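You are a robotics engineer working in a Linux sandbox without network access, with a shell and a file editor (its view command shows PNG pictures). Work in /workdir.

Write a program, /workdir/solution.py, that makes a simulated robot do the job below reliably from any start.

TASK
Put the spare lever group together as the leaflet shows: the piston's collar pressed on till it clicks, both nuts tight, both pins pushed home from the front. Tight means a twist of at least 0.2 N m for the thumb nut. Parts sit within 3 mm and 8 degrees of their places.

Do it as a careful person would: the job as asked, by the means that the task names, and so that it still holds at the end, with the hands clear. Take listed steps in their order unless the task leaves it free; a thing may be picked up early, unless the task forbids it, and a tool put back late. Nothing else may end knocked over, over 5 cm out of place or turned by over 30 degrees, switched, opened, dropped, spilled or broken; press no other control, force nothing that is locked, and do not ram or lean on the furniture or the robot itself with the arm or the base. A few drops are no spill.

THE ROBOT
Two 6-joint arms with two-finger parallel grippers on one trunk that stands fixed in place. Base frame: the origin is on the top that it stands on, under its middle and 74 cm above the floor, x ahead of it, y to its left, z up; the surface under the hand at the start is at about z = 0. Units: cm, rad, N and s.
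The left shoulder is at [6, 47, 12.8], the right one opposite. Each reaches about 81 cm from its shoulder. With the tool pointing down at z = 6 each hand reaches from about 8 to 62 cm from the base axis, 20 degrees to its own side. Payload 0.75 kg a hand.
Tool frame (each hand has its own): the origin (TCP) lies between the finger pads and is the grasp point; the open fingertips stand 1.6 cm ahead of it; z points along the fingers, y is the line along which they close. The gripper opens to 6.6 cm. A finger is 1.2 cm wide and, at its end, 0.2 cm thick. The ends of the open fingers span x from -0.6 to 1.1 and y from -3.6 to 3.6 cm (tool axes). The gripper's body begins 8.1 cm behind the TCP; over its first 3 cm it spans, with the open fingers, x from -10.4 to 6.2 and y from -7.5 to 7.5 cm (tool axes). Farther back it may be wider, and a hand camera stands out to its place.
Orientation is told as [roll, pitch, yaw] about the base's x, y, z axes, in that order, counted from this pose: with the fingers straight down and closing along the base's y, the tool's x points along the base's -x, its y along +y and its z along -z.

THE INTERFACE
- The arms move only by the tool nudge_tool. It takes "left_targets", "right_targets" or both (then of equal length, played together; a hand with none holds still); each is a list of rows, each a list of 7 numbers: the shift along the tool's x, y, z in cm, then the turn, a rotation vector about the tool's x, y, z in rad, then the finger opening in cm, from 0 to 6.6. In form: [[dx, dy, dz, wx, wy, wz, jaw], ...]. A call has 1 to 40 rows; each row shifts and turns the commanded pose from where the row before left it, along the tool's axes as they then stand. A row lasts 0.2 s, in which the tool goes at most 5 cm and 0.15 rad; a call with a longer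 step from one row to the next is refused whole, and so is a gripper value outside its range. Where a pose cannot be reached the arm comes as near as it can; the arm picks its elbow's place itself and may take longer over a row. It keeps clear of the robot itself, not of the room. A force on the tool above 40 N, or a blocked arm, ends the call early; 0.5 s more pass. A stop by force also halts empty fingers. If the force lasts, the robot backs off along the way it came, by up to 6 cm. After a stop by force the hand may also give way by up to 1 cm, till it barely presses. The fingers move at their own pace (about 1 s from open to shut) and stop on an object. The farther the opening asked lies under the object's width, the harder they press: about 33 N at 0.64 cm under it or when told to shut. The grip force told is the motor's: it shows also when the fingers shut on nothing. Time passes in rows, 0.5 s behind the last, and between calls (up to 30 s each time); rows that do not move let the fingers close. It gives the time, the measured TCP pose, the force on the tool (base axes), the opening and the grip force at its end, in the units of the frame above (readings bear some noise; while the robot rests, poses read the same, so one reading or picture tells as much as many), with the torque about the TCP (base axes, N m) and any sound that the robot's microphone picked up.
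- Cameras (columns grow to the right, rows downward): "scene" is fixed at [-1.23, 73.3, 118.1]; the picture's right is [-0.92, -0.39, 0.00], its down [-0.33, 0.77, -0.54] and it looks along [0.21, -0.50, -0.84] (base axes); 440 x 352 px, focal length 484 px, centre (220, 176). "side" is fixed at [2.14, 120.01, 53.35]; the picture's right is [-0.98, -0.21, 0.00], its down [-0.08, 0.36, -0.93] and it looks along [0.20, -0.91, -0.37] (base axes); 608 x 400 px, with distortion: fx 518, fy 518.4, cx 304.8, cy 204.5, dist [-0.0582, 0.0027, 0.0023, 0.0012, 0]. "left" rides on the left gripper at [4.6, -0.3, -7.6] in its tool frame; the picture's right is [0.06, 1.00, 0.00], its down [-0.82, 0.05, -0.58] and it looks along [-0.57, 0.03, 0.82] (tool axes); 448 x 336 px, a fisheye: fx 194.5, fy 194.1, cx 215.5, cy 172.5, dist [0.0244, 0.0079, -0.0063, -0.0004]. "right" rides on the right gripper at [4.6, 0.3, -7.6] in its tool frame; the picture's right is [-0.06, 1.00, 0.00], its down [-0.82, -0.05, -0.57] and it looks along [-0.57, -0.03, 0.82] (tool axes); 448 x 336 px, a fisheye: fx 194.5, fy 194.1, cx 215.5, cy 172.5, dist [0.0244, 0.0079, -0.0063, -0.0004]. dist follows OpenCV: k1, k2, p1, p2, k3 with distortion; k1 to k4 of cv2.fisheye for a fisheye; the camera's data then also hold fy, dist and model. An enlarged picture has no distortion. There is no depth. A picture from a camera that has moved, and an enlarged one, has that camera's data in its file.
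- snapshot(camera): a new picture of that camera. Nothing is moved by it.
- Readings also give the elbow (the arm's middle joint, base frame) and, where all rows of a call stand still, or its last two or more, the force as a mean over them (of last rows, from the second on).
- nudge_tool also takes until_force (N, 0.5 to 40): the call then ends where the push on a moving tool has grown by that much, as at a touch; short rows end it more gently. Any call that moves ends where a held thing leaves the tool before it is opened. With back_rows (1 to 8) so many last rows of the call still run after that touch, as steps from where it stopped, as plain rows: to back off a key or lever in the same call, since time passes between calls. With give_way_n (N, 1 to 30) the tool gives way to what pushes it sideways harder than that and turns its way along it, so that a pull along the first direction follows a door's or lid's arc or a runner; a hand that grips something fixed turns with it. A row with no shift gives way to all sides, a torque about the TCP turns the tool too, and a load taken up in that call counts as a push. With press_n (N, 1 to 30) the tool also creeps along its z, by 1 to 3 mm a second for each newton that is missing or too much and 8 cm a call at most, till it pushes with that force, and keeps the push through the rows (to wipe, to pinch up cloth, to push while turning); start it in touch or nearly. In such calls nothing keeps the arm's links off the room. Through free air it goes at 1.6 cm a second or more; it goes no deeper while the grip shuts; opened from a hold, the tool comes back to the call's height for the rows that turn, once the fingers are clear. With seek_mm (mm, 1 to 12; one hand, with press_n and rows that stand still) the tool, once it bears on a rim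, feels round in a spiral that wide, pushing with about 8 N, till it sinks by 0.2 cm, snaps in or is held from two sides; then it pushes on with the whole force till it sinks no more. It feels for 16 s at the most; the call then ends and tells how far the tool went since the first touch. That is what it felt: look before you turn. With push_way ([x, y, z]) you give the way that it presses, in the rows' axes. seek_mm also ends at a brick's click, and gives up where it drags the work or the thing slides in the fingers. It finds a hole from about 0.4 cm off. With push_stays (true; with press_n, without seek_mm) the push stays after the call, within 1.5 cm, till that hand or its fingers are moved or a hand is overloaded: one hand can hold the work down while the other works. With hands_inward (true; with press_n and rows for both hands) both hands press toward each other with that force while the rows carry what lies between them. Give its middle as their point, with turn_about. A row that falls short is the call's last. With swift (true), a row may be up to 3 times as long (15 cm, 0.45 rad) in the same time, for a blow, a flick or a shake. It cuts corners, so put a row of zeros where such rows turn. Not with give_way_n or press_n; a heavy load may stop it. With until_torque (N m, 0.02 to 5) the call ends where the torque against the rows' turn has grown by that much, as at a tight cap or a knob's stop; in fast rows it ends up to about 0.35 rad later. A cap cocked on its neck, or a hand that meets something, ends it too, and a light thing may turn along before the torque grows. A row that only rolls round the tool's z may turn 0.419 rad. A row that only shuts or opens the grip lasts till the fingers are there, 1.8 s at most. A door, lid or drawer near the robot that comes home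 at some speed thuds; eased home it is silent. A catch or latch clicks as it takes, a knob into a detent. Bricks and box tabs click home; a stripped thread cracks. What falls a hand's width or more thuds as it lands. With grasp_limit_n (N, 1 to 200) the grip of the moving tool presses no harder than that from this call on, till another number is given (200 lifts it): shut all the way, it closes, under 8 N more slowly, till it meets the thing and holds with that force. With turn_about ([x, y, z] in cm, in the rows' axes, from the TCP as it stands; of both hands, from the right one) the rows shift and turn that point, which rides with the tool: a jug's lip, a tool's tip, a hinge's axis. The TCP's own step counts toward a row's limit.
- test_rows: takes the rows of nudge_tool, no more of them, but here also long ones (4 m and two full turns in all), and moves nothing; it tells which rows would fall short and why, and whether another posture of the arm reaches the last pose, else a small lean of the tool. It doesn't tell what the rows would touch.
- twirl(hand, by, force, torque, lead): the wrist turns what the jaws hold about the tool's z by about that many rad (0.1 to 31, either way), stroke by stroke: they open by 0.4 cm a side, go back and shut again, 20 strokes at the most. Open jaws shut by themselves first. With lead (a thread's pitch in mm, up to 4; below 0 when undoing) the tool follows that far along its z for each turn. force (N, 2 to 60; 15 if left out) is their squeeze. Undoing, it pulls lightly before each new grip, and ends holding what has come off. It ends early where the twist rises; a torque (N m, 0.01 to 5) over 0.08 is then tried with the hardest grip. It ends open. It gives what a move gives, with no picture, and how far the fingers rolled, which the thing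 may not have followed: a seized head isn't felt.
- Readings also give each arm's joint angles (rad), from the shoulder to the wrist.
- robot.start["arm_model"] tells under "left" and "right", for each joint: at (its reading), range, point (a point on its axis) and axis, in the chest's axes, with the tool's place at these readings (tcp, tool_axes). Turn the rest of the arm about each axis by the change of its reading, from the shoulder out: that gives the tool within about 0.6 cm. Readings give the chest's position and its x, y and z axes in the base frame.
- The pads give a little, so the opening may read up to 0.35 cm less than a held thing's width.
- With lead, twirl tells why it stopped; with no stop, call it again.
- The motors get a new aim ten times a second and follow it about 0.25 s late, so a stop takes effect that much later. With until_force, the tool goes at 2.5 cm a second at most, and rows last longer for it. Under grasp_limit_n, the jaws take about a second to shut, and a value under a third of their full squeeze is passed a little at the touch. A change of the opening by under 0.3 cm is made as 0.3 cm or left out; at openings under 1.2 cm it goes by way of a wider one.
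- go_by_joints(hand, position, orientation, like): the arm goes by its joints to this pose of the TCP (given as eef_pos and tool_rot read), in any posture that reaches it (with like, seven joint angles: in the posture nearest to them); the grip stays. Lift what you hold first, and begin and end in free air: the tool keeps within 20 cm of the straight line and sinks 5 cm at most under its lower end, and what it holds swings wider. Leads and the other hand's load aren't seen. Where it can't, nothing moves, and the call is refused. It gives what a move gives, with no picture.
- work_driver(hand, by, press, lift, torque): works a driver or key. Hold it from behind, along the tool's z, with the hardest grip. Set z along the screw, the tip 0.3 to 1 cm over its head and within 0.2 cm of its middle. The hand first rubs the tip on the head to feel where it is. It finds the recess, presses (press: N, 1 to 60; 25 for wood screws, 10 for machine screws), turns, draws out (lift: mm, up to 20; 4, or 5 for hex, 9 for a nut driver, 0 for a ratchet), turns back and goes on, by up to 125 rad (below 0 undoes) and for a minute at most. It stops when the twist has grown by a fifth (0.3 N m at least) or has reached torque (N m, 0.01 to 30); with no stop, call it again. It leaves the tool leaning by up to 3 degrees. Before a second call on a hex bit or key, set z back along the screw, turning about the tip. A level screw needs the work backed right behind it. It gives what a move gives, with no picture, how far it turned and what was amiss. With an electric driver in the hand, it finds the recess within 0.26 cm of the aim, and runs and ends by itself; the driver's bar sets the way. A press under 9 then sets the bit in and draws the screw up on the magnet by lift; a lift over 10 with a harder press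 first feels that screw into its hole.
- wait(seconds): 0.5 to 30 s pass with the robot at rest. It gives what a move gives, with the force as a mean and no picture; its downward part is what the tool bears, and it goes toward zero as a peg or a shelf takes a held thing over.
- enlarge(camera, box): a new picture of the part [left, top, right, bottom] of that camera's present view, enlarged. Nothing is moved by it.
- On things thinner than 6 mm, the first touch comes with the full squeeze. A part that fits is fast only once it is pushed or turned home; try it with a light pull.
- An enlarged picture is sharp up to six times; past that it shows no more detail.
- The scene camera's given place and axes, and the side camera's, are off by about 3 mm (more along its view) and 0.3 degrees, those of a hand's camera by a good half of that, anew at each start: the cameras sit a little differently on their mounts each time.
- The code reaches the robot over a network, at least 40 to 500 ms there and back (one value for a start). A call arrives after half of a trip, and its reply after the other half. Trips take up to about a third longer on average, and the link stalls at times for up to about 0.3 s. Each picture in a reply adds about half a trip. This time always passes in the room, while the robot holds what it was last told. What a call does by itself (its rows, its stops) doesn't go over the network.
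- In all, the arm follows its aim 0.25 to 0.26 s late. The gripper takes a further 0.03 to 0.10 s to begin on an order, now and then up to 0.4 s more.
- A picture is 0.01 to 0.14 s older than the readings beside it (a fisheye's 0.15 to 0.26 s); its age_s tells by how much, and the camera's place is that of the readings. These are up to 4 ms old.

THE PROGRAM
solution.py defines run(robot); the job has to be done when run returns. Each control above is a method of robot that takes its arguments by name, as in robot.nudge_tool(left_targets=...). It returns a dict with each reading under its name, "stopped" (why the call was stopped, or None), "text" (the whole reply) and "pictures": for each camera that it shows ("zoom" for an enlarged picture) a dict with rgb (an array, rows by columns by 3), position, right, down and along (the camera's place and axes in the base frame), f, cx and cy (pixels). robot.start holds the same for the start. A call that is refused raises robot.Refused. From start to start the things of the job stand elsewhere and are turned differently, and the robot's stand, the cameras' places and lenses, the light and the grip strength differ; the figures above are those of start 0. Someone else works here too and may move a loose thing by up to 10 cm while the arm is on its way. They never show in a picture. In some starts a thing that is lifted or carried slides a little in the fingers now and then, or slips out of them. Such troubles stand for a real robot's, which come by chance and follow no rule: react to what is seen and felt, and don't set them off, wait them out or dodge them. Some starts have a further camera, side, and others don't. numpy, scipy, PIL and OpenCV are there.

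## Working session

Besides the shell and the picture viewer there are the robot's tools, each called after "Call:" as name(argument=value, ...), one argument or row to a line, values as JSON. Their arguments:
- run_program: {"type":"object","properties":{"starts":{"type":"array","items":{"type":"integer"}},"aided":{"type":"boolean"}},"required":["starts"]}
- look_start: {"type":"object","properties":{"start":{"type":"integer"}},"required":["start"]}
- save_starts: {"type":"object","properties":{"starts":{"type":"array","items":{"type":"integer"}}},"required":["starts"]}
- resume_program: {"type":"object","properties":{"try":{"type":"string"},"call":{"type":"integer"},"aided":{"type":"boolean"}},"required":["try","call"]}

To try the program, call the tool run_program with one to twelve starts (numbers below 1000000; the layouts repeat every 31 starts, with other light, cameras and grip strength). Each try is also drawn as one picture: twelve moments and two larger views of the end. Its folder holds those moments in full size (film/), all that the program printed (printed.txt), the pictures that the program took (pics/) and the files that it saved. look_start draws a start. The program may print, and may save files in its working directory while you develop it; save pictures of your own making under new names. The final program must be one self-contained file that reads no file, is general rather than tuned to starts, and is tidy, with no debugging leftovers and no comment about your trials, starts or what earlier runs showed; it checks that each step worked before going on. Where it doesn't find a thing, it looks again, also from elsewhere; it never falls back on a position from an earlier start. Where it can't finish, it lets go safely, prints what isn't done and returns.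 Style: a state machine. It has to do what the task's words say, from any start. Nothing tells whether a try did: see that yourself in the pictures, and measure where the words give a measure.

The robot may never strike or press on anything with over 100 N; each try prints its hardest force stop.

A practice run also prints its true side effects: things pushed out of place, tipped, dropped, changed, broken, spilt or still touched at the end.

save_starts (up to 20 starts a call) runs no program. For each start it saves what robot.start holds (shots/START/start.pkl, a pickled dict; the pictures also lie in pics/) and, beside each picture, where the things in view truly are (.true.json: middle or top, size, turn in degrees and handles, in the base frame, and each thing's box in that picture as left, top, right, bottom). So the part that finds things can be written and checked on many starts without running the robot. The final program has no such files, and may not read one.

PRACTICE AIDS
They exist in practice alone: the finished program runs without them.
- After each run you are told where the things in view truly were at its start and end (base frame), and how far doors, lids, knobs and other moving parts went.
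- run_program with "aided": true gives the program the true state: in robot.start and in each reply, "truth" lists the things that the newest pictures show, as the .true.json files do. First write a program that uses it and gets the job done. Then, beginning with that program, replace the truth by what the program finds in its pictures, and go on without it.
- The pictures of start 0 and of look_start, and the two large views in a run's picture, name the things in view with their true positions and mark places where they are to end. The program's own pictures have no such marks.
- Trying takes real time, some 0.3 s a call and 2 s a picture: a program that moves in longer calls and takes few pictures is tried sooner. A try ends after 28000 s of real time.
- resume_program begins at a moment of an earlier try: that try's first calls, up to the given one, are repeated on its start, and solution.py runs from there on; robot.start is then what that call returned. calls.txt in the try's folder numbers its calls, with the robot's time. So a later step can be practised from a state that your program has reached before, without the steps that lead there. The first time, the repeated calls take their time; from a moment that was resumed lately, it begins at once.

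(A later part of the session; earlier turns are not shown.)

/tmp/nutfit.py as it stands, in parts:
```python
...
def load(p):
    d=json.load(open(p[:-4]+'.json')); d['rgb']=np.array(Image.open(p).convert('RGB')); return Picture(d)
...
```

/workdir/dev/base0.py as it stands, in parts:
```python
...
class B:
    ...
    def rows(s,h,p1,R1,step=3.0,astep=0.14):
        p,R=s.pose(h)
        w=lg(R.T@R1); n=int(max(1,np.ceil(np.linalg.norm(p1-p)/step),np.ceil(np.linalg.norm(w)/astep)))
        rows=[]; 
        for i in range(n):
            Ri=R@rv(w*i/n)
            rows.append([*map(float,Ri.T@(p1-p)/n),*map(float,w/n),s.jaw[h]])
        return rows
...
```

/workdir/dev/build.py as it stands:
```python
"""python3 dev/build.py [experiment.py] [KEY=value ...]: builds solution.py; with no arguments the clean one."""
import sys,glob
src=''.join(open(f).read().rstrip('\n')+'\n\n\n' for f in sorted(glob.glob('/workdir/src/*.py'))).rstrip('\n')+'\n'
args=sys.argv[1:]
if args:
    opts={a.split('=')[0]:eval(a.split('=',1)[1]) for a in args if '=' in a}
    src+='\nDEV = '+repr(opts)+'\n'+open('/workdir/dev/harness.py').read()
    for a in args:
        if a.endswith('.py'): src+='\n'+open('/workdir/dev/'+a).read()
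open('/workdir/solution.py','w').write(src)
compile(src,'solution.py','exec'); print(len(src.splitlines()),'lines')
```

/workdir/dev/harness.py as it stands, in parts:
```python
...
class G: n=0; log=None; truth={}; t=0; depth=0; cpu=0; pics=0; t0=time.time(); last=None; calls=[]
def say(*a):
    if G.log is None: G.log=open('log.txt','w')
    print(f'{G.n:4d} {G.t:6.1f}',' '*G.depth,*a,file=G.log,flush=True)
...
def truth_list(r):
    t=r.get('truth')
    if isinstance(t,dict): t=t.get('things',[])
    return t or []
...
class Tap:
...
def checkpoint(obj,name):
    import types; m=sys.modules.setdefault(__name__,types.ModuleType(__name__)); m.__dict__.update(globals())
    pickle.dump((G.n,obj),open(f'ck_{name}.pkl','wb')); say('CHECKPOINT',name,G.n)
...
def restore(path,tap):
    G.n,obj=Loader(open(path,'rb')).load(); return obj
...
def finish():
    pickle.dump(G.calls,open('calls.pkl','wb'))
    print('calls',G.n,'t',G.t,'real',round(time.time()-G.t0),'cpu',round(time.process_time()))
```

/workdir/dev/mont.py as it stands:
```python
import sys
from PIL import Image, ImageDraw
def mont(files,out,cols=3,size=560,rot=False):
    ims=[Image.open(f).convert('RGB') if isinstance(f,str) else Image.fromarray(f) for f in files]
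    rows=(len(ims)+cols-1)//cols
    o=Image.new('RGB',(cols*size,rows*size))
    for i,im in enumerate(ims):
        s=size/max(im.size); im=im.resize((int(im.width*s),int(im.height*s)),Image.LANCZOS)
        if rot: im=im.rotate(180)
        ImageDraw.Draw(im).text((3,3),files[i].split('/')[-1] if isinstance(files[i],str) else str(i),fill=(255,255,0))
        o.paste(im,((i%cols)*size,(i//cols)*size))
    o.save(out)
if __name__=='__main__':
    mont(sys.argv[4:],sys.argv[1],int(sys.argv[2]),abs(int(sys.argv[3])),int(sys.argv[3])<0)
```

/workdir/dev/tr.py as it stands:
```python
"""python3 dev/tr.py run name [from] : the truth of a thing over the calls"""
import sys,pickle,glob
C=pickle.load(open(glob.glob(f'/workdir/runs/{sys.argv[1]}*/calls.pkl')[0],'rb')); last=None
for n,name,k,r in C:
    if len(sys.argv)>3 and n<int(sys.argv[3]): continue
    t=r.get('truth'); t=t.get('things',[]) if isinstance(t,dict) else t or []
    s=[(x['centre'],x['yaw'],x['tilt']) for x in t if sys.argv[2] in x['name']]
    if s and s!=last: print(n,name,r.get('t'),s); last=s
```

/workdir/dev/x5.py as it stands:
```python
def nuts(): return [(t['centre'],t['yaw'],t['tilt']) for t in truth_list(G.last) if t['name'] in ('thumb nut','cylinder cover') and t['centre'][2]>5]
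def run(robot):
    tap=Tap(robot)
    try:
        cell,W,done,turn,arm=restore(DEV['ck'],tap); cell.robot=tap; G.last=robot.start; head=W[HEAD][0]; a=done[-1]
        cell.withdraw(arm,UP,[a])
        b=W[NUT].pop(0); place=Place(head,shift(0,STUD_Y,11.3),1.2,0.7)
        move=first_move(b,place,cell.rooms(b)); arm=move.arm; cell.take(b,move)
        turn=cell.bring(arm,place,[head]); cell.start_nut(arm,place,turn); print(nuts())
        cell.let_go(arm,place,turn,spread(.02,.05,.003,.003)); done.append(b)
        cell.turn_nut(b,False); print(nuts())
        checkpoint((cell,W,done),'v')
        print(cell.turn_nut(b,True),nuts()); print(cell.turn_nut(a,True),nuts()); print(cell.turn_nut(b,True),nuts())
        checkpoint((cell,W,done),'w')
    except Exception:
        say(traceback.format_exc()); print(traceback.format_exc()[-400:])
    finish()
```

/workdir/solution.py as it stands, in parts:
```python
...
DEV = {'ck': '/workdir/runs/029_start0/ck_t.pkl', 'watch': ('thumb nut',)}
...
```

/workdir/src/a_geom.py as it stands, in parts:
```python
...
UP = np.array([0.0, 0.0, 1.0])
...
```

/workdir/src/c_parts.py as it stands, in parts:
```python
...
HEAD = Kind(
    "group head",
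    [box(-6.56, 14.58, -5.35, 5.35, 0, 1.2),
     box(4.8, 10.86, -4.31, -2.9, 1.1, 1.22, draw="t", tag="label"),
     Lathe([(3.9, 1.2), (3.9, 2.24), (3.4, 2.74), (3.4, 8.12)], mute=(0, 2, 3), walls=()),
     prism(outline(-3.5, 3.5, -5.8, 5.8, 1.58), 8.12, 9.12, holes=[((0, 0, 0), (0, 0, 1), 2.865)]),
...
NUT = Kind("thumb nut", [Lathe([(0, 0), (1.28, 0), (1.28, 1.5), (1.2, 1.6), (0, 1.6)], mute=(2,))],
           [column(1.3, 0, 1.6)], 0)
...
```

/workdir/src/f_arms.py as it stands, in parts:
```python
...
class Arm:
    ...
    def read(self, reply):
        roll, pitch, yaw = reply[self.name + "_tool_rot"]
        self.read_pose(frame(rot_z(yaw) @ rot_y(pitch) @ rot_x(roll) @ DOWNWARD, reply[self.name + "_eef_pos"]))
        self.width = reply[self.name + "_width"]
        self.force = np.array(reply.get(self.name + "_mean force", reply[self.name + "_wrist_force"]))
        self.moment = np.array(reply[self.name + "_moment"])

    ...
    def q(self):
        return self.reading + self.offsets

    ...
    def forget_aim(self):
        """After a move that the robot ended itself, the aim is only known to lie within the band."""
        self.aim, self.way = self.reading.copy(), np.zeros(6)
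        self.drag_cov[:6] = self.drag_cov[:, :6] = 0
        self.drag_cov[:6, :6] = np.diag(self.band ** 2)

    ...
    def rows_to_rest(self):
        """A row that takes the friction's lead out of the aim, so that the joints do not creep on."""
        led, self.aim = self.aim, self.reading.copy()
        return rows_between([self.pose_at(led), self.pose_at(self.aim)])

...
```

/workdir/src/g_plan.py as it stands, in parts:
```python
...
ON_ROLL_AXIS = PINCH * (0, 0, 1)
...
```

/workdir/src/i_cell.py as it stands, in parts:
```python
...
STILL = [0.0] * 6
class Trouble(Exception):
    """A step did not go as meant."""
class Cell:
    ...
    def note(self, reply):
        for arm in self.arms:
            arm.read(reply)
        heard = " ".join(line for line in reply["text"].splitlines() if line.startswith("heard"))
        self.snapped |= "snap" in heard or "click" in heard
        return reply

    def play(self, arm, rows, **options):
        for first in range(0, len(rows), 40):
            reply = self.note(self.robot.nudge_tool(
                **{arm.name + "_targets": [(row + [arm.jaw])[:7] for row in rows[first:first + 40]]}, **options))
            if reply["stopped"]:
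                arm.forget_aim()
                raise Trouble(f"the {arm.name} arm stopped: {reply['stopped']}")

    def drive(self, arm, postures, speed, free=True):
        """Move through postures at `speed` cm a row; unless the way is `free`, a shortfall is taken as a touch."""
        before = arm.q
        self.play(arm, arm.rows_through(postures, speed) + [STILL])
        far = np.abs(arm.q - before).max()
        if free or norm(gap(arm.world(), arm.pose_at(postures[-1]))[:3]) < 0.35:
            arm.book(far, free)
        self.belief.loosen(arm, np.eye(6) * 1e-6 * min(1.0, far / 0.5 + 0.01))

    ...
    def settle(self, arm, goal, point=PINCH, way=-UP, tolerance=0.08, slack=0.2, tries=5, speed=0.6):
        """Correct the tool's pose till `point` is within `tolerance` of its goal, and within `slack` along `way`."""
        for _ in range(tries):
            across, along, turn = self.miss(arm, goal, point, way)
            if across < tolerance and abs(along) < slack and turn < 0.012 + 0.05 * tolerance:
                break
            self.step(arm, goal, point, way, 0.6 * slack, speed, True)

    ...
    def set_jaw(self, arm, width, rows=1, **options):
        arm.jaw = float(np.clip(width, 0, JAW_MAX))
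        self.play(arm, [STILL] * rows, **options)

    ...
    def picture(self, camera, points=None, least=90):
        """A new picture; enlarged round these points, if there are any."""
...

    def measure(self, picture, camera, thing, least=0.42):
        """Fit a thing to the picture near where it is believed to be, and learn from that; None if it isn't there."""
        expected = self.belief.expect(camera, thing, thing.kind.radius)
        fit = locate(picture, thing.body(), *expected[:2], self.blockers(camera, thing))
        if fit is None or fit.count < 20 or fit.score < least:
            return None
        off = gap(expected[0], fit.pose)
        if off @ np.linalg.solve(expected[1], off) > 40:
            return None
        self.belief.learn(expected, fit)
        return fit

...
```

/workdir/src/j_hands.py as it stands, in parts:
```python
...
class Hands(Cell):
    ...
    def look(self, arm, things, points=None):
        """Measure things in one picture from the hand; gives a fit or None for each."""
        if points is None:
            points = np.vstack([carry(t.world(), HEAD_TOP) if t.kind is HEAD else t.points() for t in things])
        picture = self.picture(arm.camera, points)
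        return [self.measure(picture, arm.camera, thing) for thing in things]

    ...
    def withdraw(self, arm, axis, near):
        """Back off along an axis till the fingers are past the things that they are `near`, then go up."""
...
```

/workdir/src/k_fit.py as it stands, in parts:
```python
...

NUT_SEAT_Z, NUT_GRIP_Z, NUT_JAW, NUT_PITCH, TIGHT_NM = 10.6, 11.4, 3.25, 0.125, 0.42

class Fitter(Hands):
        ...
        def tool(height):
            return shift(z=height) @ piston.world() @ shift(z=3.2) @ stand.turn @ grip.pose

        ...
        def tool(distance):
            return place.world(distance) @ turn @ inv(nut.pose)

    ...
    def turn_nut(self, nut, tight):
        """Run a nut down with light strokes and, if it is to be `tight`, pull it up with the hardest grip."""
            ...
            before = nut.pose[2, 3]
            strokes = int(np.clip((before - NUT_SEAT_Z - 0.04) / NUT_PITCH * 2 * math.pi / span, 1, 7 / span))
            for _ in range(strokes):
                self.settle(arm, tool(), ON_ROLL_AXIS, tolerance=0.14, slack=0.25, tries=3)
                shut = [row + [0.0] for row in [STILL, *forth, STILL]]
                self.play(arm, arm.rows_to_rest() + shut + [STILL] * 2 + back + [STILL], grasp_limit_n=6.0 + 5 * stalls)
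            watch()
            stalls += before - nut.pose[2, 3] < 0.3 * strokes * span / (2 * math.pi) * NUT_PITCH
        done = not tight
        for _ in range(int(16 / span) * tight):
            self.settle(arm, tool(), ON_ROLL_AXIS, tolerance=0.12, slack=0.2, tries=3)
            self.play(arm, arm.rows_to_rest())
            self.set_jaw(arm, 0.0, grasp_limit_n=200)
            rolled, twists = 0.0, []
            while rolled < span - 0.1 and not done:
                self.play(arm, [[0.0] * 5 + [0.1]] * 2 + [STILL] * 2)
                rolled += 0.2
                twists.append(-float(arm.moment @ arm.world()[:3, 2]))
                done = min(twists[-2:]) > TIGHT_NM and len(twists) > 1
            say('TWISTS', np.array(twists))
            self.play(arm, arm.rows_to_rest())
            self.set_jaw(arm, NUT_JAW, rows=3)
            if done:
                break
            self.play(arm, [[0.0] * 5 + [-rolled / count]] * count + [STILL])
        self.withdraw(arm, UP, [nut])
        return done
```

```bash
cd /workdir; cut -c1-230 runs/032_start0/log.txt | head -20; ls runs/032_start0; python3 dev/mont.py /tmp/m.png 2 500 runs/032_start0/v*.jpg
```

```text
 370    0.0  withdraw(right,_,_)
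 371  552.5   . nudge r 4  pos [31.57  1.21 17.77] F [ 1.5  1.3 -2.7] M [ 0.09 -0.08 -0.01] w 3.19 0.0  [(11.5, 0), (1.6, 0)]
 371  552.5  take(thumb nut,_)
 371  552.5   park(left)
 372  553.6   . nudge r 1  pos [31.58  1.23 18.1 ] F [-1.4 -2.6 -5.9] M [ 0.18 -0.11 -0.01] w 4.01 0.0  [(11.5, 0), (1.6, 0)]
 372  553.6   travel(right,_)
 373  558.5    . nudge r 21  pos [ 30.96 -34.83  16.99] F [6.9 4.  2.4] M [-0.09  0.17  0.  ] w 4.01 0.0  [(11.5, 0), (1.6, 0)]
 374  560.3    . nudge r 6  pos [ 31.16 -35.16   8.75] F [ 0.8 -0.3  3.3] M [ 0.    0.21 -0.03] w 4.01 0.0  [(11.5, 0), (1.6, 0)]
 375  560.3     see thumb nut OK score 0.64 n 182 chi 5.3 off [-0.14  0.32  0.03] [-0.4 -0.   0.1] sd 0.20 err [ 0.13 -0.08  0.01] tilt 0.0/0 yaw 98.0/98.0 cpu 0.1
 376  561.6   . nudge r 2  pos [ 31.61 -35.17   4.82] F [ 0.8 -0.2  4.8] M [-0.02  0.21 -0.04] w 4.01 0.1  [(11.5, 0), (1.6, 0)]
 376  561.6     settled across 0.05 along -0.06 turn 0.2 band [0.18 0.87 0.19 0.14 0.1  0.19]
 377  561.6     see thumb nut REJECTED score 0.38 n 247 chi 1.0 off [-0.   -0.02  0.04] [-0.1 -0.1 -0.1] sd 0.11 err [ 0.13 -0.08  0.01] tilt 0.0/0 yaw 98.0/98.0 cpu 0.1
 377  561.6  Traceback (most recent call last):
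  File "solution.py", line 1927, in run
    move=first_move(b,place,cell.rooms(b)); arm=move.arm; cell.take(b,move)
                                                          ~~~~~~~~~^^^^^^^^
  File "solution.py", line 1797, in g
    try: r=f(self,*a,**k)
           ~^^^^^^^^^^^^^
  File "solution.py", line 1502, in take
calls.pkl
calls.txt
film
film.png
log.txt
pics
printed.txt
solution.py
v0375.jpg
v0377.jpg
```

View /tmp/m.png

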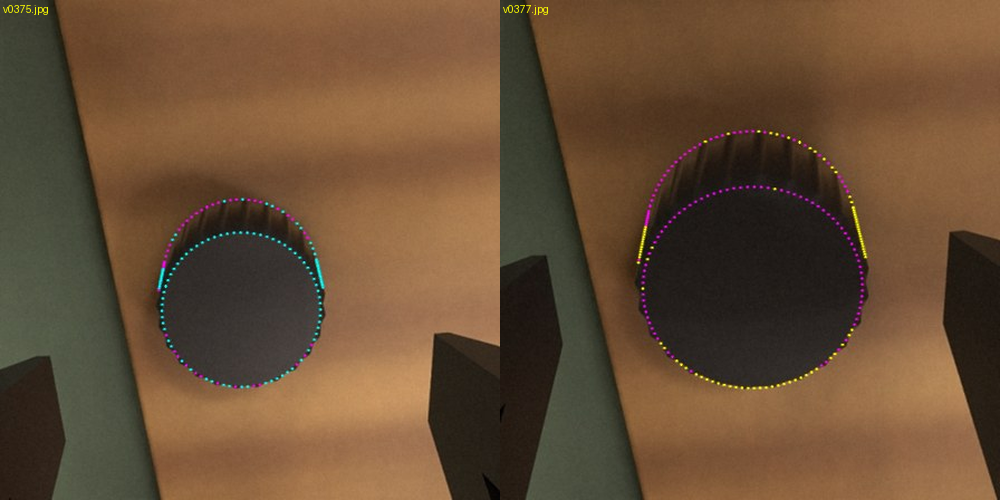

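```bash
cd /workdir; python3 - <<'EOF'
p='src/j_hands.py'; s=open(p).read()
s=s.replace('''        picture = self.picture(arm.camera, points)
        return [self.measure(picture, arm.camera, thing) for thing in things]''','''        picture = self.picture(arm.camera, points, 190 if things[0].kind is NUT else 90)
        return [self.measure(picture, arm.camera, thing) for thing in things]''')
open(p,'w').write(s)
p='src/i_cell.py'; s=open(p).read()
s=s.replace("least=0.42","least=0.36")
open(p,'w').write(s)
EOF
python3 dev/build.py x1.py x5.py "ck='/workdir/runs/029_start0/ck_t.pkl'" "watch=('thumb nut',)"
```

```text
1936 lines
```

Call:
resume_program(
  try="029_start0",
  call=370,
  aided=true,
)

```text
start 0: the program ran to its end; ended at 761 s after 110 calls; force stops 0; side effects: lg nut1 is still touched; picture: runs/033_start0/film.png
truly, at the start (base frame, cm): spare group head middle [27.0, 6.0, 7.9], turned 89.0 degrees; cylinder liner middle [47.2, 15.1, 3.2], turned 58.0 degrees; piston middle [42.8, 34.7, 6.4], turned -104.0 degrees; piston seal middle [23.0, 31.2, 0.4], turned -112.0 degrees; piston seal middle [28.5, 39.6, 0.4], turned -136.0 degrees; spacer ring middle [39.2, 6.1, 0.4], turned 13.0 degrees; cylinder cover middle [29.2, -18.7, 2.3], turned -63.0 degrees; hand lever middle [42.4, -19.5, 3.9], turned -63.0 degrees; cross pin middle [36.0, -26.0, 3.4], turned -63.0 degrees; cross pin middle [38.2, -30.4, 3.4], turned -63.0 degrees; piston collar middle [34.5, 25.3, 0.8], turned -52.0 degrees; thumb nut middle [26.9, -29.9, 1.6], turned -63.0 degrees; thumb nut middle [31.8, -35.2, 1.6], turned 98.0 degrees; parts board middle [34.3, -23.4, 2.4], turned -63.0 degrees; lever group leaflet middle [64.3, 2.2,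 13.3], turned -91.0 degrees; mill crank middle [41.6, 49.2, 16.3], turned -90.0 degrees
truly, at the end (base frame, cm): spare group head middle [27.0, 5.9, 7.9], turned 89.0 degrees; cylinder liner middle [26.9, 1.9, 6.4], turned 134.0 degrees; piston middle [26.9, 1.8, 9.4], turned -92.0 degrees; cylinder cover middle [26.8, 1.9, 10.1], turned 89.0 degrees; hand lever middle [42.4, -19.5, 3.9], turned -63.0 degrees; cross pin middle [36.0, -26.0, 3.4], turned -63.0 degrees; thumb nut middle [31.5, 1.8, 11.5], turned 118.0 degrees; thumb nut middle [22.3, 1.9, 11.4], turned 103.0 degrees; parts board middle [34.3, -23.4, 2.4], turned -63.0 degrees; lever group leaflet middle [64.3, 2.2, 13.3], turned -91.0 degrees
[([26.9, 1.9, 10.1], 88.0, 0), ([31.6, 1.8, 11.5], 117.0, 0), ([22.4, 2.1, 12.1], 119.0, 0)]
[([26.8, 1.9, 10.1], 89.0, 0), ([31.5, 1.8, 11.5], 118.0, 0), ([22.3, 1.9, 11.4], -157.0, 0)]
^^^^^^^^^^^^^^^^^^^^^^^^^^^^^^^^^^^^^^^^^^^^^^^^^^^^^^^^^^^^^^^^^
  File "solution.py", line 1765, in call
    r=f(**k); G.n+=1; G.t=r.get('t',G.t)
           ~~~~~~~~~~~~^^
Refused: row 1 steps farther than a row can; nothing moved

calls 479 t 760.5 real 185 cpu 6
```

```bash
cd /workdir; grep -E "see thumb|TWIST|CHECK" runs/033_start0/log.txt | cut -c1-200; tail -42 runs/033_start0/log.txt | head -24 | cut -c1-200
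```

```text
 375  560.3     see thumb nut OK score 0.77 n 71 chi 4.0 off [-0.11  0.32  0.1 ] [-0.9  0.3  0.2] sd 0.20 err [ 0.2  -0.04  0.  ] tilt 0.0/0 yaw 98.0/98.0 cpu 0.1
 377  561.5     see thumb nut OK score 0.50 n 98 chi 0.8 off [ 0.   -0.01 -0.  ] [-0.8  0.2  0.1] sd 0.11 err [ 0.19 -0.04  0.  ] tilt 0.1/0 yaw 98.0/98.0 cpu 0.1
 382  566.7     see thumb nut OK score 0.58 n 116 chi 0.9 off [-0.04 -0.03  0.07] [-0.7  0.1 -0. ] sd 0.14 err [ 0.22 -0.05  0.  ] tilt 0.7/0 yaw 23.1/98.0 cpu 0.1
 385  574.8     see thumb nut OK score 0.61 n 110 chi 0.1 off [-0.01 -0.   -0.  ] [-0.  -0.1 -0.1] sd 0.08 err [-0.09 -0.13 -0.04] tilt 0.7/2 yaw 43.7/119.0 cpu 0.1
 389  578.2    see thumb nut OK score 0.64 n 111 chi 0.1 off [-0.   -0.   -0.02] [ 0.2 -0.  -0. ] sd 0.08 err [-0.16 -0.1  -0.  ] tilt 0.2/1 yaw 43.8/118.0 cpu 0.1
 395  585.0    see thumb nut OK score 0.65 n 111 chi 0.2 off [-0.01  0.    0.01] [-0.2 -0.3 -0.2] sd 0.13 err [-0.12 -0.18  0.06] tilt 0.7/0 yaw 43.9/119.0 cpu 0.1
 400  590.9    see thumb nut OK score 0.78 n 112 chi 1.0 off [-0.01  0.06 -0.09] [-0.7  0.2  0.1] sd 0.14 err [-0.11 -0.23  0.16] tilt 0.1/0 yaw 43.8/118.0 cpu 0.0
 409  610.4    see thumb nut OK score 0.68 n 136 chi 1.6 off [-0.01 -0.07  0.11] [-0.9  0.1  0.1] sd 0.13 err [-0.11 -0.14  0.03] tilt 0.1/0 yaw 43.8/176.0 cpu 0.0
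 416  627.7    see thumb nut OK score 0.69 n 140 chi 1.1 off [ 0.   -0.06  0.1 ] [-0.7  0.   0. ] sd 0.13 err [-0.12 -0.13  0.03] tilt 0.1/0 yaw 43.9/-128.0 cpu 0.0
 422  644.1    see thumb nut OK score 0.72 n 140 chi 0.8 off [-0.01 -0.05  0.08] [-0.6 -0.1 -0. ] sd 0.13 err [-0.04 -0.2   0.03] tilt 0.1/0 yaw 44.3/-54.0 cpu 0.0
 427  659.4    see thumb nut OK score 0.68 n 139 chi 0.9 off [ 0.   -0.06  0.09] [-0.6  0.1  0.1] sd 0.13 err [-0.05 -0.21  0.12] tilt 0.1/0 yaw 44.3/-6.0 cpu 0.0
 436  678.3    see thumb nut OK score 0.69 n 139 chi 0.9 off [ 0.01 -0.06  0.09] [-0.6  0.1  0. ] sd 0.13 err [-0.09 -0.17  0.12] tilt 0.1/0 yaw 44.7/53.0 cpu 0.0
 442  694.6    see thumb nut OK score 0.70 n 140 chi 0.7 off [ 0.   -0.06  0.08] [-0.4  0.1  0.1] sd 0.13 err [-0.1  -0.18  0.12] tilt 0.1/0 yaw 44.7/113.0 cpu 0.0
 455  718.3    see thumb nut OK score 0.69 n 140 chi 0.6 off [-0.   -0.05  0.08] [-0.4  0.   0.1] sd 0.13 err [-0.09 -0.18  0.13] tilt 0.1/0 yaw 44.9/-157.0 cpu 0.0
 456  720.1  CHECKPOINT v 456
 462  738.9    see thumb nut OK score 0.80 n 117 chi 0.5 off [-0.02  0.   -0.01] [-0.6  0.1  0.1] sd 0.13 err [-0.1  -0.16  0.14] tilt 0.1/0 yaw 44.7/-157.0 cpu 0.0
 479  760.5  TWISTS [0.09 0.07 0.04 0.05 0.07 0.03 0.05 0.03 0.04]
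 463  740.6    settled across 0.08 along 0.19 turn 0.4 band [0.16 1.03 0.28 0.16 0.22 0.16]
 463  740.6  ease(left,_,0.90,_)
 464  741.6   . nudge l 2  pos [22.15  2.02 14.47] F [ 3.  -8.3  2.5] M [0.16 0.1  0.03] w 3.14 0.1  [(11.5, 0), (11.4, 0)]
 465  742.6   . nudge l 2  pos [22.16  1.97 14.06] F [ 2.8 -6.8  2.9] M [0.19 0.12 0.04] w 3.14 0.0  [(11.5, 0), (11.4, 0)]
 466  743.6   . nudge l 2  pos [22.28  2.12 13.11] F [ 3.5 -8.5  2.6] M [ 0.15  0.14 -0.01] w 3.14 0.0  [(11.5, 0), (11.4, 0)]
 466  743.6   -> -0.32
 467  744.6  . nudge l 2  pos [22.15  2.13 13.39] F [-3.1 10.1 -2.9] M [-0.18 -0.16  0.  ] w 3.14 0.1  [(11.5, 0), (11.4, 0)]
 468  745.7  . nudge l 2  pos [22.23  1.9  13.4 ] F [-3.2 10.2 -2.5] M [-0.14 -0.01  0.05] w 3.14 0.0  [(11.5, 0), (11.4, 0)]
 468  745.7    settled across 0.07 along -0.03 turn 0.2 band [0.16 1.05 0.34 0.15 0.17 0.14]
 469  746.7  . nudge l 1  pos [22.24  1.89 13.42] F [ 1.6 -4.3  1.7] M [ 0.2   0.09 -0.01] w 3.14 0.2  [(11.5, 0), (11.4, 0)]
 470  747.7  . nudge l 1 {'grasp_limit_n': 200} pos [22.11  1.9  13.41] F [-1.   0.9  0.5] M [ 0.14  0.13 -0.02] w 2.49 32.8  [(11.5, 0), (11.4, 0)]
 471  749.1  . nudge l 4  pos [22.08  1.92 13.4 ] F [-1.4  3.4 -0.6] M [-0.07 -0.02  0.09] w 2.49 33.3  [(11.5, 0), (11.4, 0)]
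 472  750.6  . nudge l 4  pos [22.06  1.95 13.4 ] F [-3.3  5.5  1.5] M [-0.32 -0.18  0.07] w 2.49 32.5  [(11.5, 0), (11.4, 0)]
 473  752.0  . nudge l 4  pos [22.05  1.97 13.41] F [ 0.1 -2.2  5. ] M [0.18 0.   0.04] w 2.49 32.8  [(11.5, 0), (11.4, 0)]
 474  753.4  . nudge l 4  pos [22.04  2.01 13.41] F [-1.5  4.9 -0.9] M [-0.05 -0.03  0.05] w 2.49 33.2  [(11.5, 0), (11.4, 0)]
 475  754.9  . nudge l 4  pos [22.04  2.04 13.41] F [-2.7  1.9  1.5] M [0.14 0.08 0.07] w 2.49 33.2  [(11.5, 0), (11.4, 0)]
 476  756.3  . nudge l 4  pos [22.04  2.08 13.4 ] F [-1.8  2.3 -0.1] M [-0.01  0.09  0.03] w 2.49 33.1  [(11.5, 0), (11.4, 0)]
 477  757.7  . nudge l 4  pos [22.08  2.1  13.39] F [-4.6 12.2  0.1] M [-0.22  0.    0.05] w 2.49 33.5  [(11.5, 0), (11.4, 0)]
 478  759.1  . nudge l 4  pos [22.1   2.13 13.38] F [-0.1  1.3  4.1] M [0.43 0.11 0.03] w 2.49 33.0  [(11.5, 0), (11.4, 0)]
 479  760.5  . nudge l 4  pos [22.1   2.19 13.36] F [-1.8  0.3  4.8] M [0.52 0.01 0.04] w 2.49 32.8  [(11.5, 0), (11.4, 0)]
 479  760.5  TWISTS [0.09 0.07 0.04 0.05 0.07 0.03 0.05 0.03 0.04]
 479  760.5  Traceback (most recent call last):
  File "solution.py", line 1932, in run
    print(cell.turn_nut(b,True),nuts()); print(cell.turn_nut(a,True),nuts()); print(cell.turn_nut(b,True),nuts())
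```

```bash
cd /workdir; python3 - <<'EOF'
p='src/k_fit.py'; s=open(p).read()
s=s.replace('''                rolled += 0.2
''','''                rolled += 0.2
                arm.aim[5] += 0.2
''')
s=s.replace('''            self.play(arm, [[0.0] * 5 + [-rolled / count]] * count + [STILL])
''','''            self.play(arm, [[0.0] * 5 + [-rolled / count]] * count + [STILL])
            arm.aim[5] -= rolled
''')
open(p,'w').write(s)
EOF
cat > dev/x5.py <<'EOF'
def nuts(): return [(t['centre'],t['yaw'],t['tilt']) for t in truth_list(G.last) if t['name'] in ('thumb nut','cylinder cover') and t['centre'][2]>5]
def run(robot):
    tap=Tap(robot)
    try:
        cell,W,done=restore(DEV['ck'],tap); cell.robot=tap; G.last=robot.start; head=W[HEAD][0]; a,b=done[-2:]
        print(cell.turn_nut(b,True),nuts()); print(cell.turn_nut(a,True),nuts())
        checkpoint((cell,W,done),'w')
        global TIGHT_NM; TIGHT_NM=2
        print(cell.turn_nut(b,True),nuts())
    except Exception:
        say(traceback.format_exc()); print(traceback.format_exc()[-400:])
    finish()
EOF
python3 dev/build.py x1.py x5.py "ck='/workdir/runs/033_start0/ck_v.pkl'" "watch=('thumb nut',)"
```

```text
1933 lines
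```

Call:
resume_program(
  try="033_start0",
  call=456,
  aided=true,
)

```text
start 0: the program ran to its end; ended at 777 s after 34 calls; force stops 0; side effects: lg nut1 is still touched; picture: runs/034_start0/film.png
truly, at the start (base frame, cm): spare group head middle [27.0, 6.0, 7.9], turned 89.0 degrees; cylinder liner middle [47.2, 15.1, 3.2], turned 58.0 degrees; piston middle [42.8, 34.7, 6.4], turned -104.0 degrees; piston seal middle [23.0, 31.2, 0.4], turned -112.0 degrees; piston seal middle [28.5, 39.6, 0.4], turned -136.0 degrees; spacer ring middle [39.2, 6.1, 0.4], turned 13.0 degrees; cylinder cover middle [29.2, -18.7, 2.3], turned -63.0 degrees; hand lever middle [42.4, -19.5, 3.9], turned -63.0 degrees; cross pin middle [36.0, -26.0, 3.4], turned -63.0 degrees; cross pin middle [38.2, -30.4, 3.4], turned -63.0 degrees; piston collar middle [34.5, 25.3, 0.8], turned -52.0 degrees; thumb nut middle [26.9, -29.9, 1.6], turned -63.0 degrees; thumb nut middle [31.8, -35.2, 1.6], turned 98.0 degrees; parts board middle [34.3, -23.4, 2.4], turned -63.0 degrees; lever group leaflet middle [64.3, 2.2, 13.3], turned -91.0 degrees; mill crank middle [41.6, 49.2, 16.3], turned -90.0 degrees
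truly, at the end (base frame, cm): spare group head middle [26.9, 5.8, 7.9], turned 90.0 degrees; cylinder liner middle [26.9, 1.8, 6.4], turned 135.0 degrees; piston middle [26.9, 1.8, 9.4], turned -92.0 degrees; cylinder cover middle [26.8, 1.8, 10.1], turned 90.0 degrees; hand lever middle [42.4, -19.5, 3.9], turned -63.0 degrees; cross pin middle [36.0, -26.0, 3.4], turned -63.0 degrees; thumb nut middle [31.5, 1.8, 11.5], turned 118.0 degrees; thumb nut middle [22.3, 1.8, 11.4], turned 6.0 degrees; parts board middle [34.3, -23.4, 2.4], turned -63.0 degrees; lever group leaflet middle [64.3, 2.2, 13.3], turned -91.0 degrees
.py", line 1717, in turn_nut
    self.play(arm, [[0.0] * 5 + [0.1]] * 2 + [STILL] * 2)
    ~~~~~~~~~^^^^^^^^^^^^^^^^^^^^^^^^^^^^^^^^^^^^^^^^^^^^
  File "solution.py", line 1306, in play
    raise Trouble(f"the {arm.name} arm stopped: {reply['stopped']}")
<run_path>.Trouble: the left arm stopped: stopped in row 4 (left hand): the held thing left the tool; the commanded pose is now the measured one

calls 490 t 777.2 real 191 cpu 2
```

```bash
cd /workdir; grep -E "see thumb|TWIST|CHECK|heard|stopped" runs/034_start0/log.txt | cut -c1-200; python3 dev/tr.py 034 "thumb nut" | cut -c1-110 | awk 'NR%3==0' | head -50
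```

```text
 462  738.9    see thumb nut OK score 0.78 n 113 chi 0.4 off [-0.01  0.01 -0.03] [-0.5  0.1  0.1] sd 0.13 err [-0.1  -0.17  0.15] tilt 0.1/0 yaw 44.7/-157.0 cpu 0.0
 468  748.1    see thumb nut OK score 0.71 n 139 chi 0.6 off [-0.01 -0.04  0.07] [-0.5  0.1  0. ] sd 0.13 err [-0.06 -0.17  0.08] tilt 0.1/0 yaw 44.9/101.0 cpu 0.0
 479  763.1  TWISTS [0.03 0.08 0.08 0.14 0.08 0.14 0.28 0.39 0.29]
 490  777.2  . nudge l 4  pos [20.57  1.9  13.36] F [ 0.1 -6.4  5. ] M [ 0.21  0.   -0.02] w 0.0 23.2 ['stopped in row 4 (left hand): the held thing left the tool; the commanded pose is now the measur
    raise Trouble(f"the {arm.name} arm stopped: {reply['stopped']}")
<run_path>.Trouble: the left arm stopped: stopped in row 4 (left hand): the held thing left the tool; the commanded pose is now the measured one
471 nudge_tool 751.7 [([31.5, 1.8, 11.5], 118.0, 0), ([22.3, 1.9, 11.4], 90.0, 0)]
474 nudge_tool 756.0 [([31.5, 1.8, 11.5], 118.0, 0), ([22.3, 1.9, 11.4], 55.0, 0)]
477 nudge_tool 760.2 [([31.5, 1.8, 11.5], 118.0, 0), ([22.3, 1.9, 11.4], 21.0, 0)]
486 nudge_tool 771.4 [([31.5, 1.8, 11.5], 118.0, 0), ([22.3, 1.9, 11.4], 6.0, 0)]
490 nudge_tool 777.2 [([31.5, 1.8, 11.5], 118.0, 0), ([22.3, 1.8, 11.4], 6.0, 0)]
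```

```bash
cd /workdir; grep -E "^ 4(7[0-9]|8[0-9]|90)" runs/034_start0/log.txt | cut -c1-150 | head -28; python3 dev/tr.py 034 "thumb nut" 470| cut -c1-110 | cut -d, -f6- | tr '\n' ' '
```

```text
 470  750.3  . nudge l 1 {'grasp_limit_n': 200} pos [22.2   2.04 13.72] F [-2.1  3.7  0.3] M [-0.22 -0.05  0.03] w 2.41 32.6  [(11.5, 0), (11.4, 0)]
 471  751.7  . nudge l 4  pos [22.2   2.04 13.72] F [-2.1  4.2  0.8] M [-0.31 -0.19  0.03] w 2.41 33.5  [(11.5, 0), (11.4, 0)]
 472  753.1  . nudge l 4  pos [22.2   2.04 13.71] F [-2.7  4.5 -1.5] M [-0.2  -0.17  0.08] w 2.41 33.0  [(11.5, 0), (11.4, 0)]
 473  754.5  . nudge l 4  pos [22.2   2.04 13.71] F [-3.7  9.3  0.6] M [-0.2  -0.06  0.08] w 2.41 32.7  [(11.5, 0), (11.4, 0)]
 474  756.0  . nudge l 4  pos [22.2   2.04 13.71] F [-2.9  8.5  0.6] M [-0.32 -0.07  0.14] w 2.41 33.4  [(11.5, 0), (11.4, 0)]
 475  757.4  . nudge l 4  pos [22.2   2.04 13.7 ] F [-1.6  3.9 -0.7] M [-0.23 -0.05  0.08] w 2.41 32.8  [(11.5, 0), (11.4, 0)]
 476  758.8  . nudge l 4  pos [22.2   2.05 13.7 ] F [-3.9  8.6 -0.3] M [-0.27 -0.06  0.14] w 2.41 32.9  [(11.5, 0), (11.4, 0)]
 477  760.2  . nudge l 4  pos [22.2   2.05 13.7 ] F [-0.7  0.   2.4] M [ 0.29 -0.01  0.28] w 2.41 32.8  [(11.5, 0), (11.4, 0)]
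 478  761.7  . nudge l 4  pos [22.21  2.04 13.7 ] F [-1.  -2.9  1. ] M [0.16 0.02 0.39] w 2.41 33.5  [(11.5, 0), (11.4, 0)]
 479  763.1  . nudge l 4  pos [22.23  2.01 13.7 ] F [-0.7  1.6 -1. ] M [-0.07 -0.07  0.29] w 2.43 33.5  [(11.5, 0), (11.4, 0)]
 479  763.1  TWISTS [0.03 0.08 0.08 0.14 0.08 0.14 0.28 0.39 0.29]
 480  763.9  . nudge l 1  pos [22.23  2.01 13.7 ] F [ 0.  -1.3  0.2] M [-0.11 -0.05  0.06] w 2.43 32.8  [(11.5, 0), (11.4, 0)]
 481  765.3  . nudge l 3  pos [22.23  2.01 13.71] F [-0.6  0.7 -1.7] M [-0.22 -0.05  0.03] w 3.25 0.1  [(11.5, 0), (11.4, 0)]
 482  767.1  . nudge l 6  pos [22.23  2.05 13.74] F [-0.5  0.5 -0.3] M [0.01 0.1  0.  ] w 3.25 0.1  [(11.5, 0), (11.4, 0)]
 483  768.1  . nudge l 2  pos [22.25  1.98 13.26] F [-4.2  8.7 -1.6] M [-0.01  0.01  0.03] w 3.25 0.0  [(11.5, 0), (11.4, 0)]
 483  768.1    settled across 0.04 along -0.12 turn 0.1 band [0.14 1.01 0.26 0.17 0.21 0.16]
 484  768.9  . nudge l 1  pos [22.25  1.99 13.27] F [-1.4  2.4 -1.2] M [-0.19 -0.01  0.02] w 3.25 0.0  [(11.5, 0), (11.4, 0)]
 485  769.9  . nudge l 1 {'grasp_limit_n': 200} pos [22.23  2.01 13.28] F [-2.3  5.3 -0.8] M [-0.3  -0.06 -0.06] w 2.43 32.8  [(11.5, 0), (11.4, 0)]
 486  771.4  . nudge l 4  pos [22.15  1.96 13.31] F [-1.7 -0.4  0.3] M [0.  0.  0.4] w 2.47 33.1  [(11.5, 0), (11.4, 0)]
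 487  772.8  . nudge l 4  pos [21.89  1.85 13.3 ] F [-1.5  1.3  1. ] M [-0.1   0.12  0.12] w 2.43 32.8  [(11.5, 0), (11.4, 0)]
 488  774.2  . nudge l 4  pos [21.61  1.85 13.31] F [-5.1  6.2 -0.4] M [-0.16 -0.03 -0.06] w 2.34 33.3  [(11.5, 0), (11.4, 0)]
 489  775.6  . nudge l 4  pos [21.34  1.9  13.3 ] F [-6.6  1.5  3.8] M [-0.08  0.04  0.12] w 2.17 33.2  [(11.5, 0), (11.4, 0)]
 490  777.2  . nudge l 4  pos [20.57  1.9  13.36] F [ 0.1 -6.4  5. ] M [ 0.21  0.   -0.02] w 0.0 23.2 ['stopped in row 4 (left hand): the held thing l
 490  777.2  Traceback (most recent call last):
 ([22.3, 1.9, 11.4], 101.0, 0)]  ([22.3, 1.9, 11.4], 90.0, 0)]  ([22.3, 1.9, 11.4], 78.0, 0)]  ([22.3, 1.9, 11.4], 67.0, 0)]  ([22.3, 1.9, 11.4], 55.0, 0)]  ([22.3, 1.9, 11.4], 44.0, 0)]  ([22.3, 1.9, 11.4], 32.0, 0)]  ([22.3, 1.9, 11.4], 21.0, 0)]  ([22.3, 1.9, 11.4], 11.0, 0)]  ([22.3, 1.9, 11.4], 9.0, 0)]  ([22.3, 1.9, 11.4], 6.0, 0)]  ([22.3, 1.9, 11.4], 5.0, 0)]  ([22.3, 1.9, 11.4], 6.0, 0)]  ([22.3, 1.8, 11.4], 6.0, 0)] 
```

```bash
cd /workdir; for d in runs/0*; do if [ -f $d/log.txt ]; then echo -n "$d: "; grep -oE " w [0-9.]+ [0-9.]+" $d/log.txt | awk '{if($3>m)m=$3}END{print m}'; fi; done | awk '{split($1,a,"_"); if($2>m[a[2]])m[a[2]]=$2}END{for(k in m)print k,m[k]}'; python3 - <<'EOF'
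import pickle
s=pickle.load(open('/workdir/shots/5/start.pkl','rb')); print([k for k in s]); print(s['text'][:1500])
EOF
```

```text
start9: 28.7
start10: 
start0: 33.9
start3: 
start16: 33.4
start5: 0.2
['stopped', 'text', 't', 'left_eef_pos', 'left_tool_rot', 'left_wrist_force', 'left_moment', 'left_width', 'left_finger_force', 'left_joint angles', 'left_elbow', 'right_eef_pos', 'right_tool_rot', 'right_wrist_force', 'right_moment', 'right_width', 'right_finger_force', 'right_joint angles', 'right_elbow', 'chest position', 'chest axes', 'pictures', 'arm_model']
t: 0.0
left_eef_pos: [39.64, 46.94, 28.26]
left_tool_rot: [0.0, 0.011, 0.002]
left_wrist_force: [-0.4, -0.7, -0.4]
left_moment: [0.01, -0.03, 0.01]
left_width: 6.6
left_finger_force: 0.1
left_joint angles: [0.002, -0.054, 0.0, 1.452, 0.0, 1.754, 0.002]
left_elbow: [10.3, 47.0, 43.11]
right_eef_pos: [33.31, -39.69, 28.65]
right_tool_rot: [-0.004, 0.005, -0.005]
right_wrist_force: [0.8, -0.6, -0.2]
right_moment: [0.0, 0.02, -0.04]
right_width: 6.6
right_finger_force: 0.0
right_joint angles: [0.264, -0.234, 0.0, 1.628, -0.002, 1.754, 0.267]
right_elbow: [4.91, -47.28, 43.4]
chest position: [0.01, 0.01, 12.81]
chest axes: [[1.0, 0.0004, 0.0], [-0.0004, 1.0, 0.0], [0.0, 0.0, 1.0]]
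```

```bash
cd /workdir; python3 - <<'EOF'
p='src/i_cell.py'; s=open(p).read()
a=s.index('    def play(self'); b=s.index('    def drive(')
s=s[:a]+'''    def attempt(self, arm, rows, **options):
        """Play rows, with the jaw as it is where they do not set it; tells why the robot stopped, if it did."""
        for first in range(0, len(rows), 40):
            reply = self.note(self.robot.nudge_tool(
                **{arm.name + "_targets": [(row + [arm.jaw])[:7] for row in rows[first:first + 40]]}, **options))
            if reply["stopped"]:
                arm.forget_aim()
                return reply["stopped"]
        return ""

    def play(self, arm, rows, **options):
        stopped = self.attempt(arm, rows, **options)
        if stopped:
            raise Trouble(f"the {arm.name} arm {stopped}")

'''+s[b:]
open(p,'w').write(s)
p='src/k_fit.py'; s=open(p).read()
a=s.index('        done = not tight'); b=s.index('        self.withdraw(arm, UP, [nut])')
s=s[:a]+'''        done = not tight
        for k in range(int(16 / span) * tight):
            self.settle(arm, tool(), ON_ROLL_AXIS, tolerance=0.12, slack=0.2, tries=3)
            self.play(arm, arm.rows_to_rest() + [STILL + [0.0]], grasp_limit_n=200)
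            arm.jaw, before, zero = 0.0, arm.q, arm.moment[2]
            stopped = self.attempt(arm, [[0.0] * 5 + [span / 36]] * 36, until_torque=TIGHT_NM)
            arm.aim[5] = arm.reading[5]
            say('TWISTS', stopped, arm.q[5] - before[5], zero, arm.moment, nuts())
            self.set_jaw(arm, NUT_JAW, rows=3)
            self.drive(arm, [np.r_[arm.q[:5], before[5]]], 2.0)
            done += bool(stopped)
            if done == 3:
                break
'''+s[b:]
s=s.replace("0.125, 0.42","0.125, 0.24")
open(p,'w').write(s)
EOF
cat > dev/x5.py <<'EOF'
def nuts(): return [(t['centre'],t['yaw'],t['tilt']) for t in truth_list(G.last) if t['name'] in ('thumb nut','cylinder cover') and t['centre'][2]>5]
def run(robot):
    tap=Tap(robot)
    try:
        cell,W,done=restore(DEV['ck'],tap); cell.robot=tap; G.last=robot.start; head=W[HEAD][0]; a,b=done[-2:]
        print(cell.turn_nut(b,True),nuts()); print(cell.turn_nut(a,True),nuts())
        checkpoint((cell,W,done),'w')
    except Exception:
        say(traceback.format_exc()); print(traceback.format_exc()[-400:])
    finish()
EOF
python3 dev/build.py x1.py x5.py "ck='/workdir/runs/033_start0/ck_v.pkl'" "watch=('thumb nut',)"
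```

```text
1932 lines
```

Call:
resume_program(
  try="033_start0",
  call=456,
  aided=true,
)

```text
start 0: the program ran to its end; ended at 851 s after 66 calls; force stops 0; side effects: none; picture: runs/035_start0/film.png
truly, at the start (base frame, cm): spare group head middle [27.0, 6.0, 7.9], turned 89.0 degrees; cylinder liner middle [47.2, 15.1, 3.2], turned 58.0 degrees; piston middle [42.8, 34.7, 6.4], turned -104.0 degrees; piston seal middle [23.0, 31.2, 0.4], turned -112.0 degrees; piston seal middle [28.5, 39.6, 0.4], turned -136.0 degrees; spacer ring middle [39.2, 6.1, 0.4], turned 13.0 degrees; cylinder cover middle [29.2, -18.7, 2.3], turned -63.0 degrees; hand lever middle [42.4, -19.5, 3.9], turned -63.0 degrees; cross pin middle [36.0, -26.0, 3.4], turned -63.0 degrees; cross pin middle [38.2, -30.4, 3.4], turned -63.0 degrees; piston collar middle [34.5, 25.3, 0.8], turned -52.0 degrees; thumb nut middle [26.9, -29.9, 1.6], turned -63.0 degrees; thumb nut middle [31.8, -35.2, 1.6], turned 98.0 degrees; parts board middle [34.3, -23.4, 2.4], turned -63.0 degrees; lever group leaflet middle [64.3, 2.2, 13.3], turned -91.0 degrees; mill crank middle [41.6, 49.2, 16.3], turned -90.0 degrees
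truly, at the end (base frame, cm): spare group head middle [27.0, 5.9, 7.9], turned 89.0 degrees; cylinder liner middle [26.9, 1.8, 6.4], turned 134.0 degrees; piston middle [26.9, 1.8, 9.4], turned -92.0 degrees; cylinder cover middle [26.8, 1.8, 10.1], turned 89.0 degrees; hand lever middle [42.4, -19.5, 3.9], turned -63.0 degrees; cross pin middle [36.0, -26.0, 3.4], turned -63.0 degrees; cross pin middle [38.2, -30.4, 3.4], turned -63.0 degrees; piston collar middle [26.9, 1.8, 7.2], turned -84.0 degrees; thumb nut middle [31.5, 1.8, 11.4], turned -68.0 degrees; thumb nut middle [22.3, 1.9, 11.4], turned 22.0 degrees; parts board middle [34.3, -23.4, 2.4], turned -63.0 degrees; lever group leaflet middle [64.3, 2.2, 13.3], turned -91.0 degrees
3 [([26.8, 1.8, 10.1], 90.0, 0), ([31.5, 1.8, 11.5], 118.0, 0), ([22.3, 1.9, 11.4], 22.0, 0)]
3 [([26.8, 1.8, 10.1], 89.0, 0), ([31.5, 1.8, 11.4], -68.0, 0), ([22.3, 1.9, 11.4], 22.0, 0)]
calls 522 t 850.6 real 111 cpu 3
```

```bash
cd /workdir; grep -E "see thumb|TWIST|CHECK|heard" runs/035_start0/log.txt | cut -c1-330
```

```text
 462  738.9    see thumb nut OK score 0.78 n 113 chi 0.6 off [-0.02  0.01 -0.03] [-0.6  0.2  0.1] sd 0.13 err [-0.08 -0.16  0.16] tilt 0.1/0 yaw 44.7/-157.0 cpu 0.0
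 469  749.1    see thumb nut OK score 0.70 n 146 chi 1.1 off [-0.01 -0.08  0.12] [-0.5  0.   0. ] sd 0.13 err [-0.08 -0.17  0.02] tilt 0.1/0 yaw 44.7/102.0 cpu 0.0
 474  762.0  TWISTS stopped in row 28 (left hand): the torque grew by the amount asked; the commanded pose is now the measured one 1.383799848262512 -0.02 [-0.07  0.14 -0.11] [([26.8, 1.8, 10.1], 90.0, 0), ([31.5, 1.8, 11.5], 118.0, 0), ([22.3, 1.9, 11.4], 23.0, 0)]
 481  772.9  TWISTS stopped in row 3 (left hand): the torque grew by the amount asked; the commanded pose is now the measured one 0.053406839012379415 0.0 [ 0.33  0.19 -0.25] [([26.8, 1.8, 10.1], 90.0, 0), ([31.5, 1.8, 11.5], 118.0, 0), ([22.3, 1.9, 11.4], 24.0, 0)]
 488  782.9  TWISTS stopped in row 7 (left hand): the torque grew by the amount asked; the commanded pose is now the measured one 0.29073799114140897 -0.01 [ 0.25  0.16 -0.22] [([26.8, 1.8, 10.1], 90.0, 0), ([31.5, 1.8, 11.5], 118.0, 0), ([22.3, 1.9, 11.4], 21.0, 0)]
 495  791.3    see thumb nut OK score 0.81 n 77 chi 0.9 off [ 0.   -0.03  0.01] [-0.7  0.3  0.2] sd 0.14 err [-0.03 -0.17  0.01] tilt 0.1/0 yaw 89.8/118.0 cpu 0.0
 502  806.1  TWISTS  1.7414703833198544 -0.02 [0.01 0.18 0.08] [([26.8, 1.8, 10.1], 89.0, 0), ([31.5, 1.8, 11.4], 19.0, 0), ([22.3, 1.9, 11.4], 22.0, 0)]
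 507  825.8  TWISTS stopped in row 32 (left hand): the torque grew by the amount asked; the commanded pose is now the measured one 1.4952542857428304 -0.04 [ 0.09  0.1  -0.17] [([26.8, 1.8, 10.1], 89.0, 0), ([31.5, 1.8, 11.4], -66.0, 0), ([22.3, 1.9, 11.4], 22.0, 0)]
 514  838.8  TWISTS stopped in row 6 (left hand): the torque grew by the amount asked; the commanded pose is now the measured one 0.20772374054902332 -0.02 [ 0.32  0.07 -0.11] [([26.8, 1.8, 10.1], 89.0, 0), ([31.5, 1.8, 11.4], -66.0, 0), ([22.3, 1.9, 11.4], 22.0, 0)]
 519  846.4  TWISTS stopped in row 7 (left hand): the torque grew by the amount asked; the commanded pose is now the measured one 0.22953608018227634 -0.01 [ 0.22 -0.02 -0.28] [([26.8, 1.8, 10.1], 89.0, 0), ([31.5, 1.8, 11.4], -68.0, 0), ([22.3, 1.9, 11.4], 22.0, 0)]
 522  850.6  CHECKPOINT w 522
```

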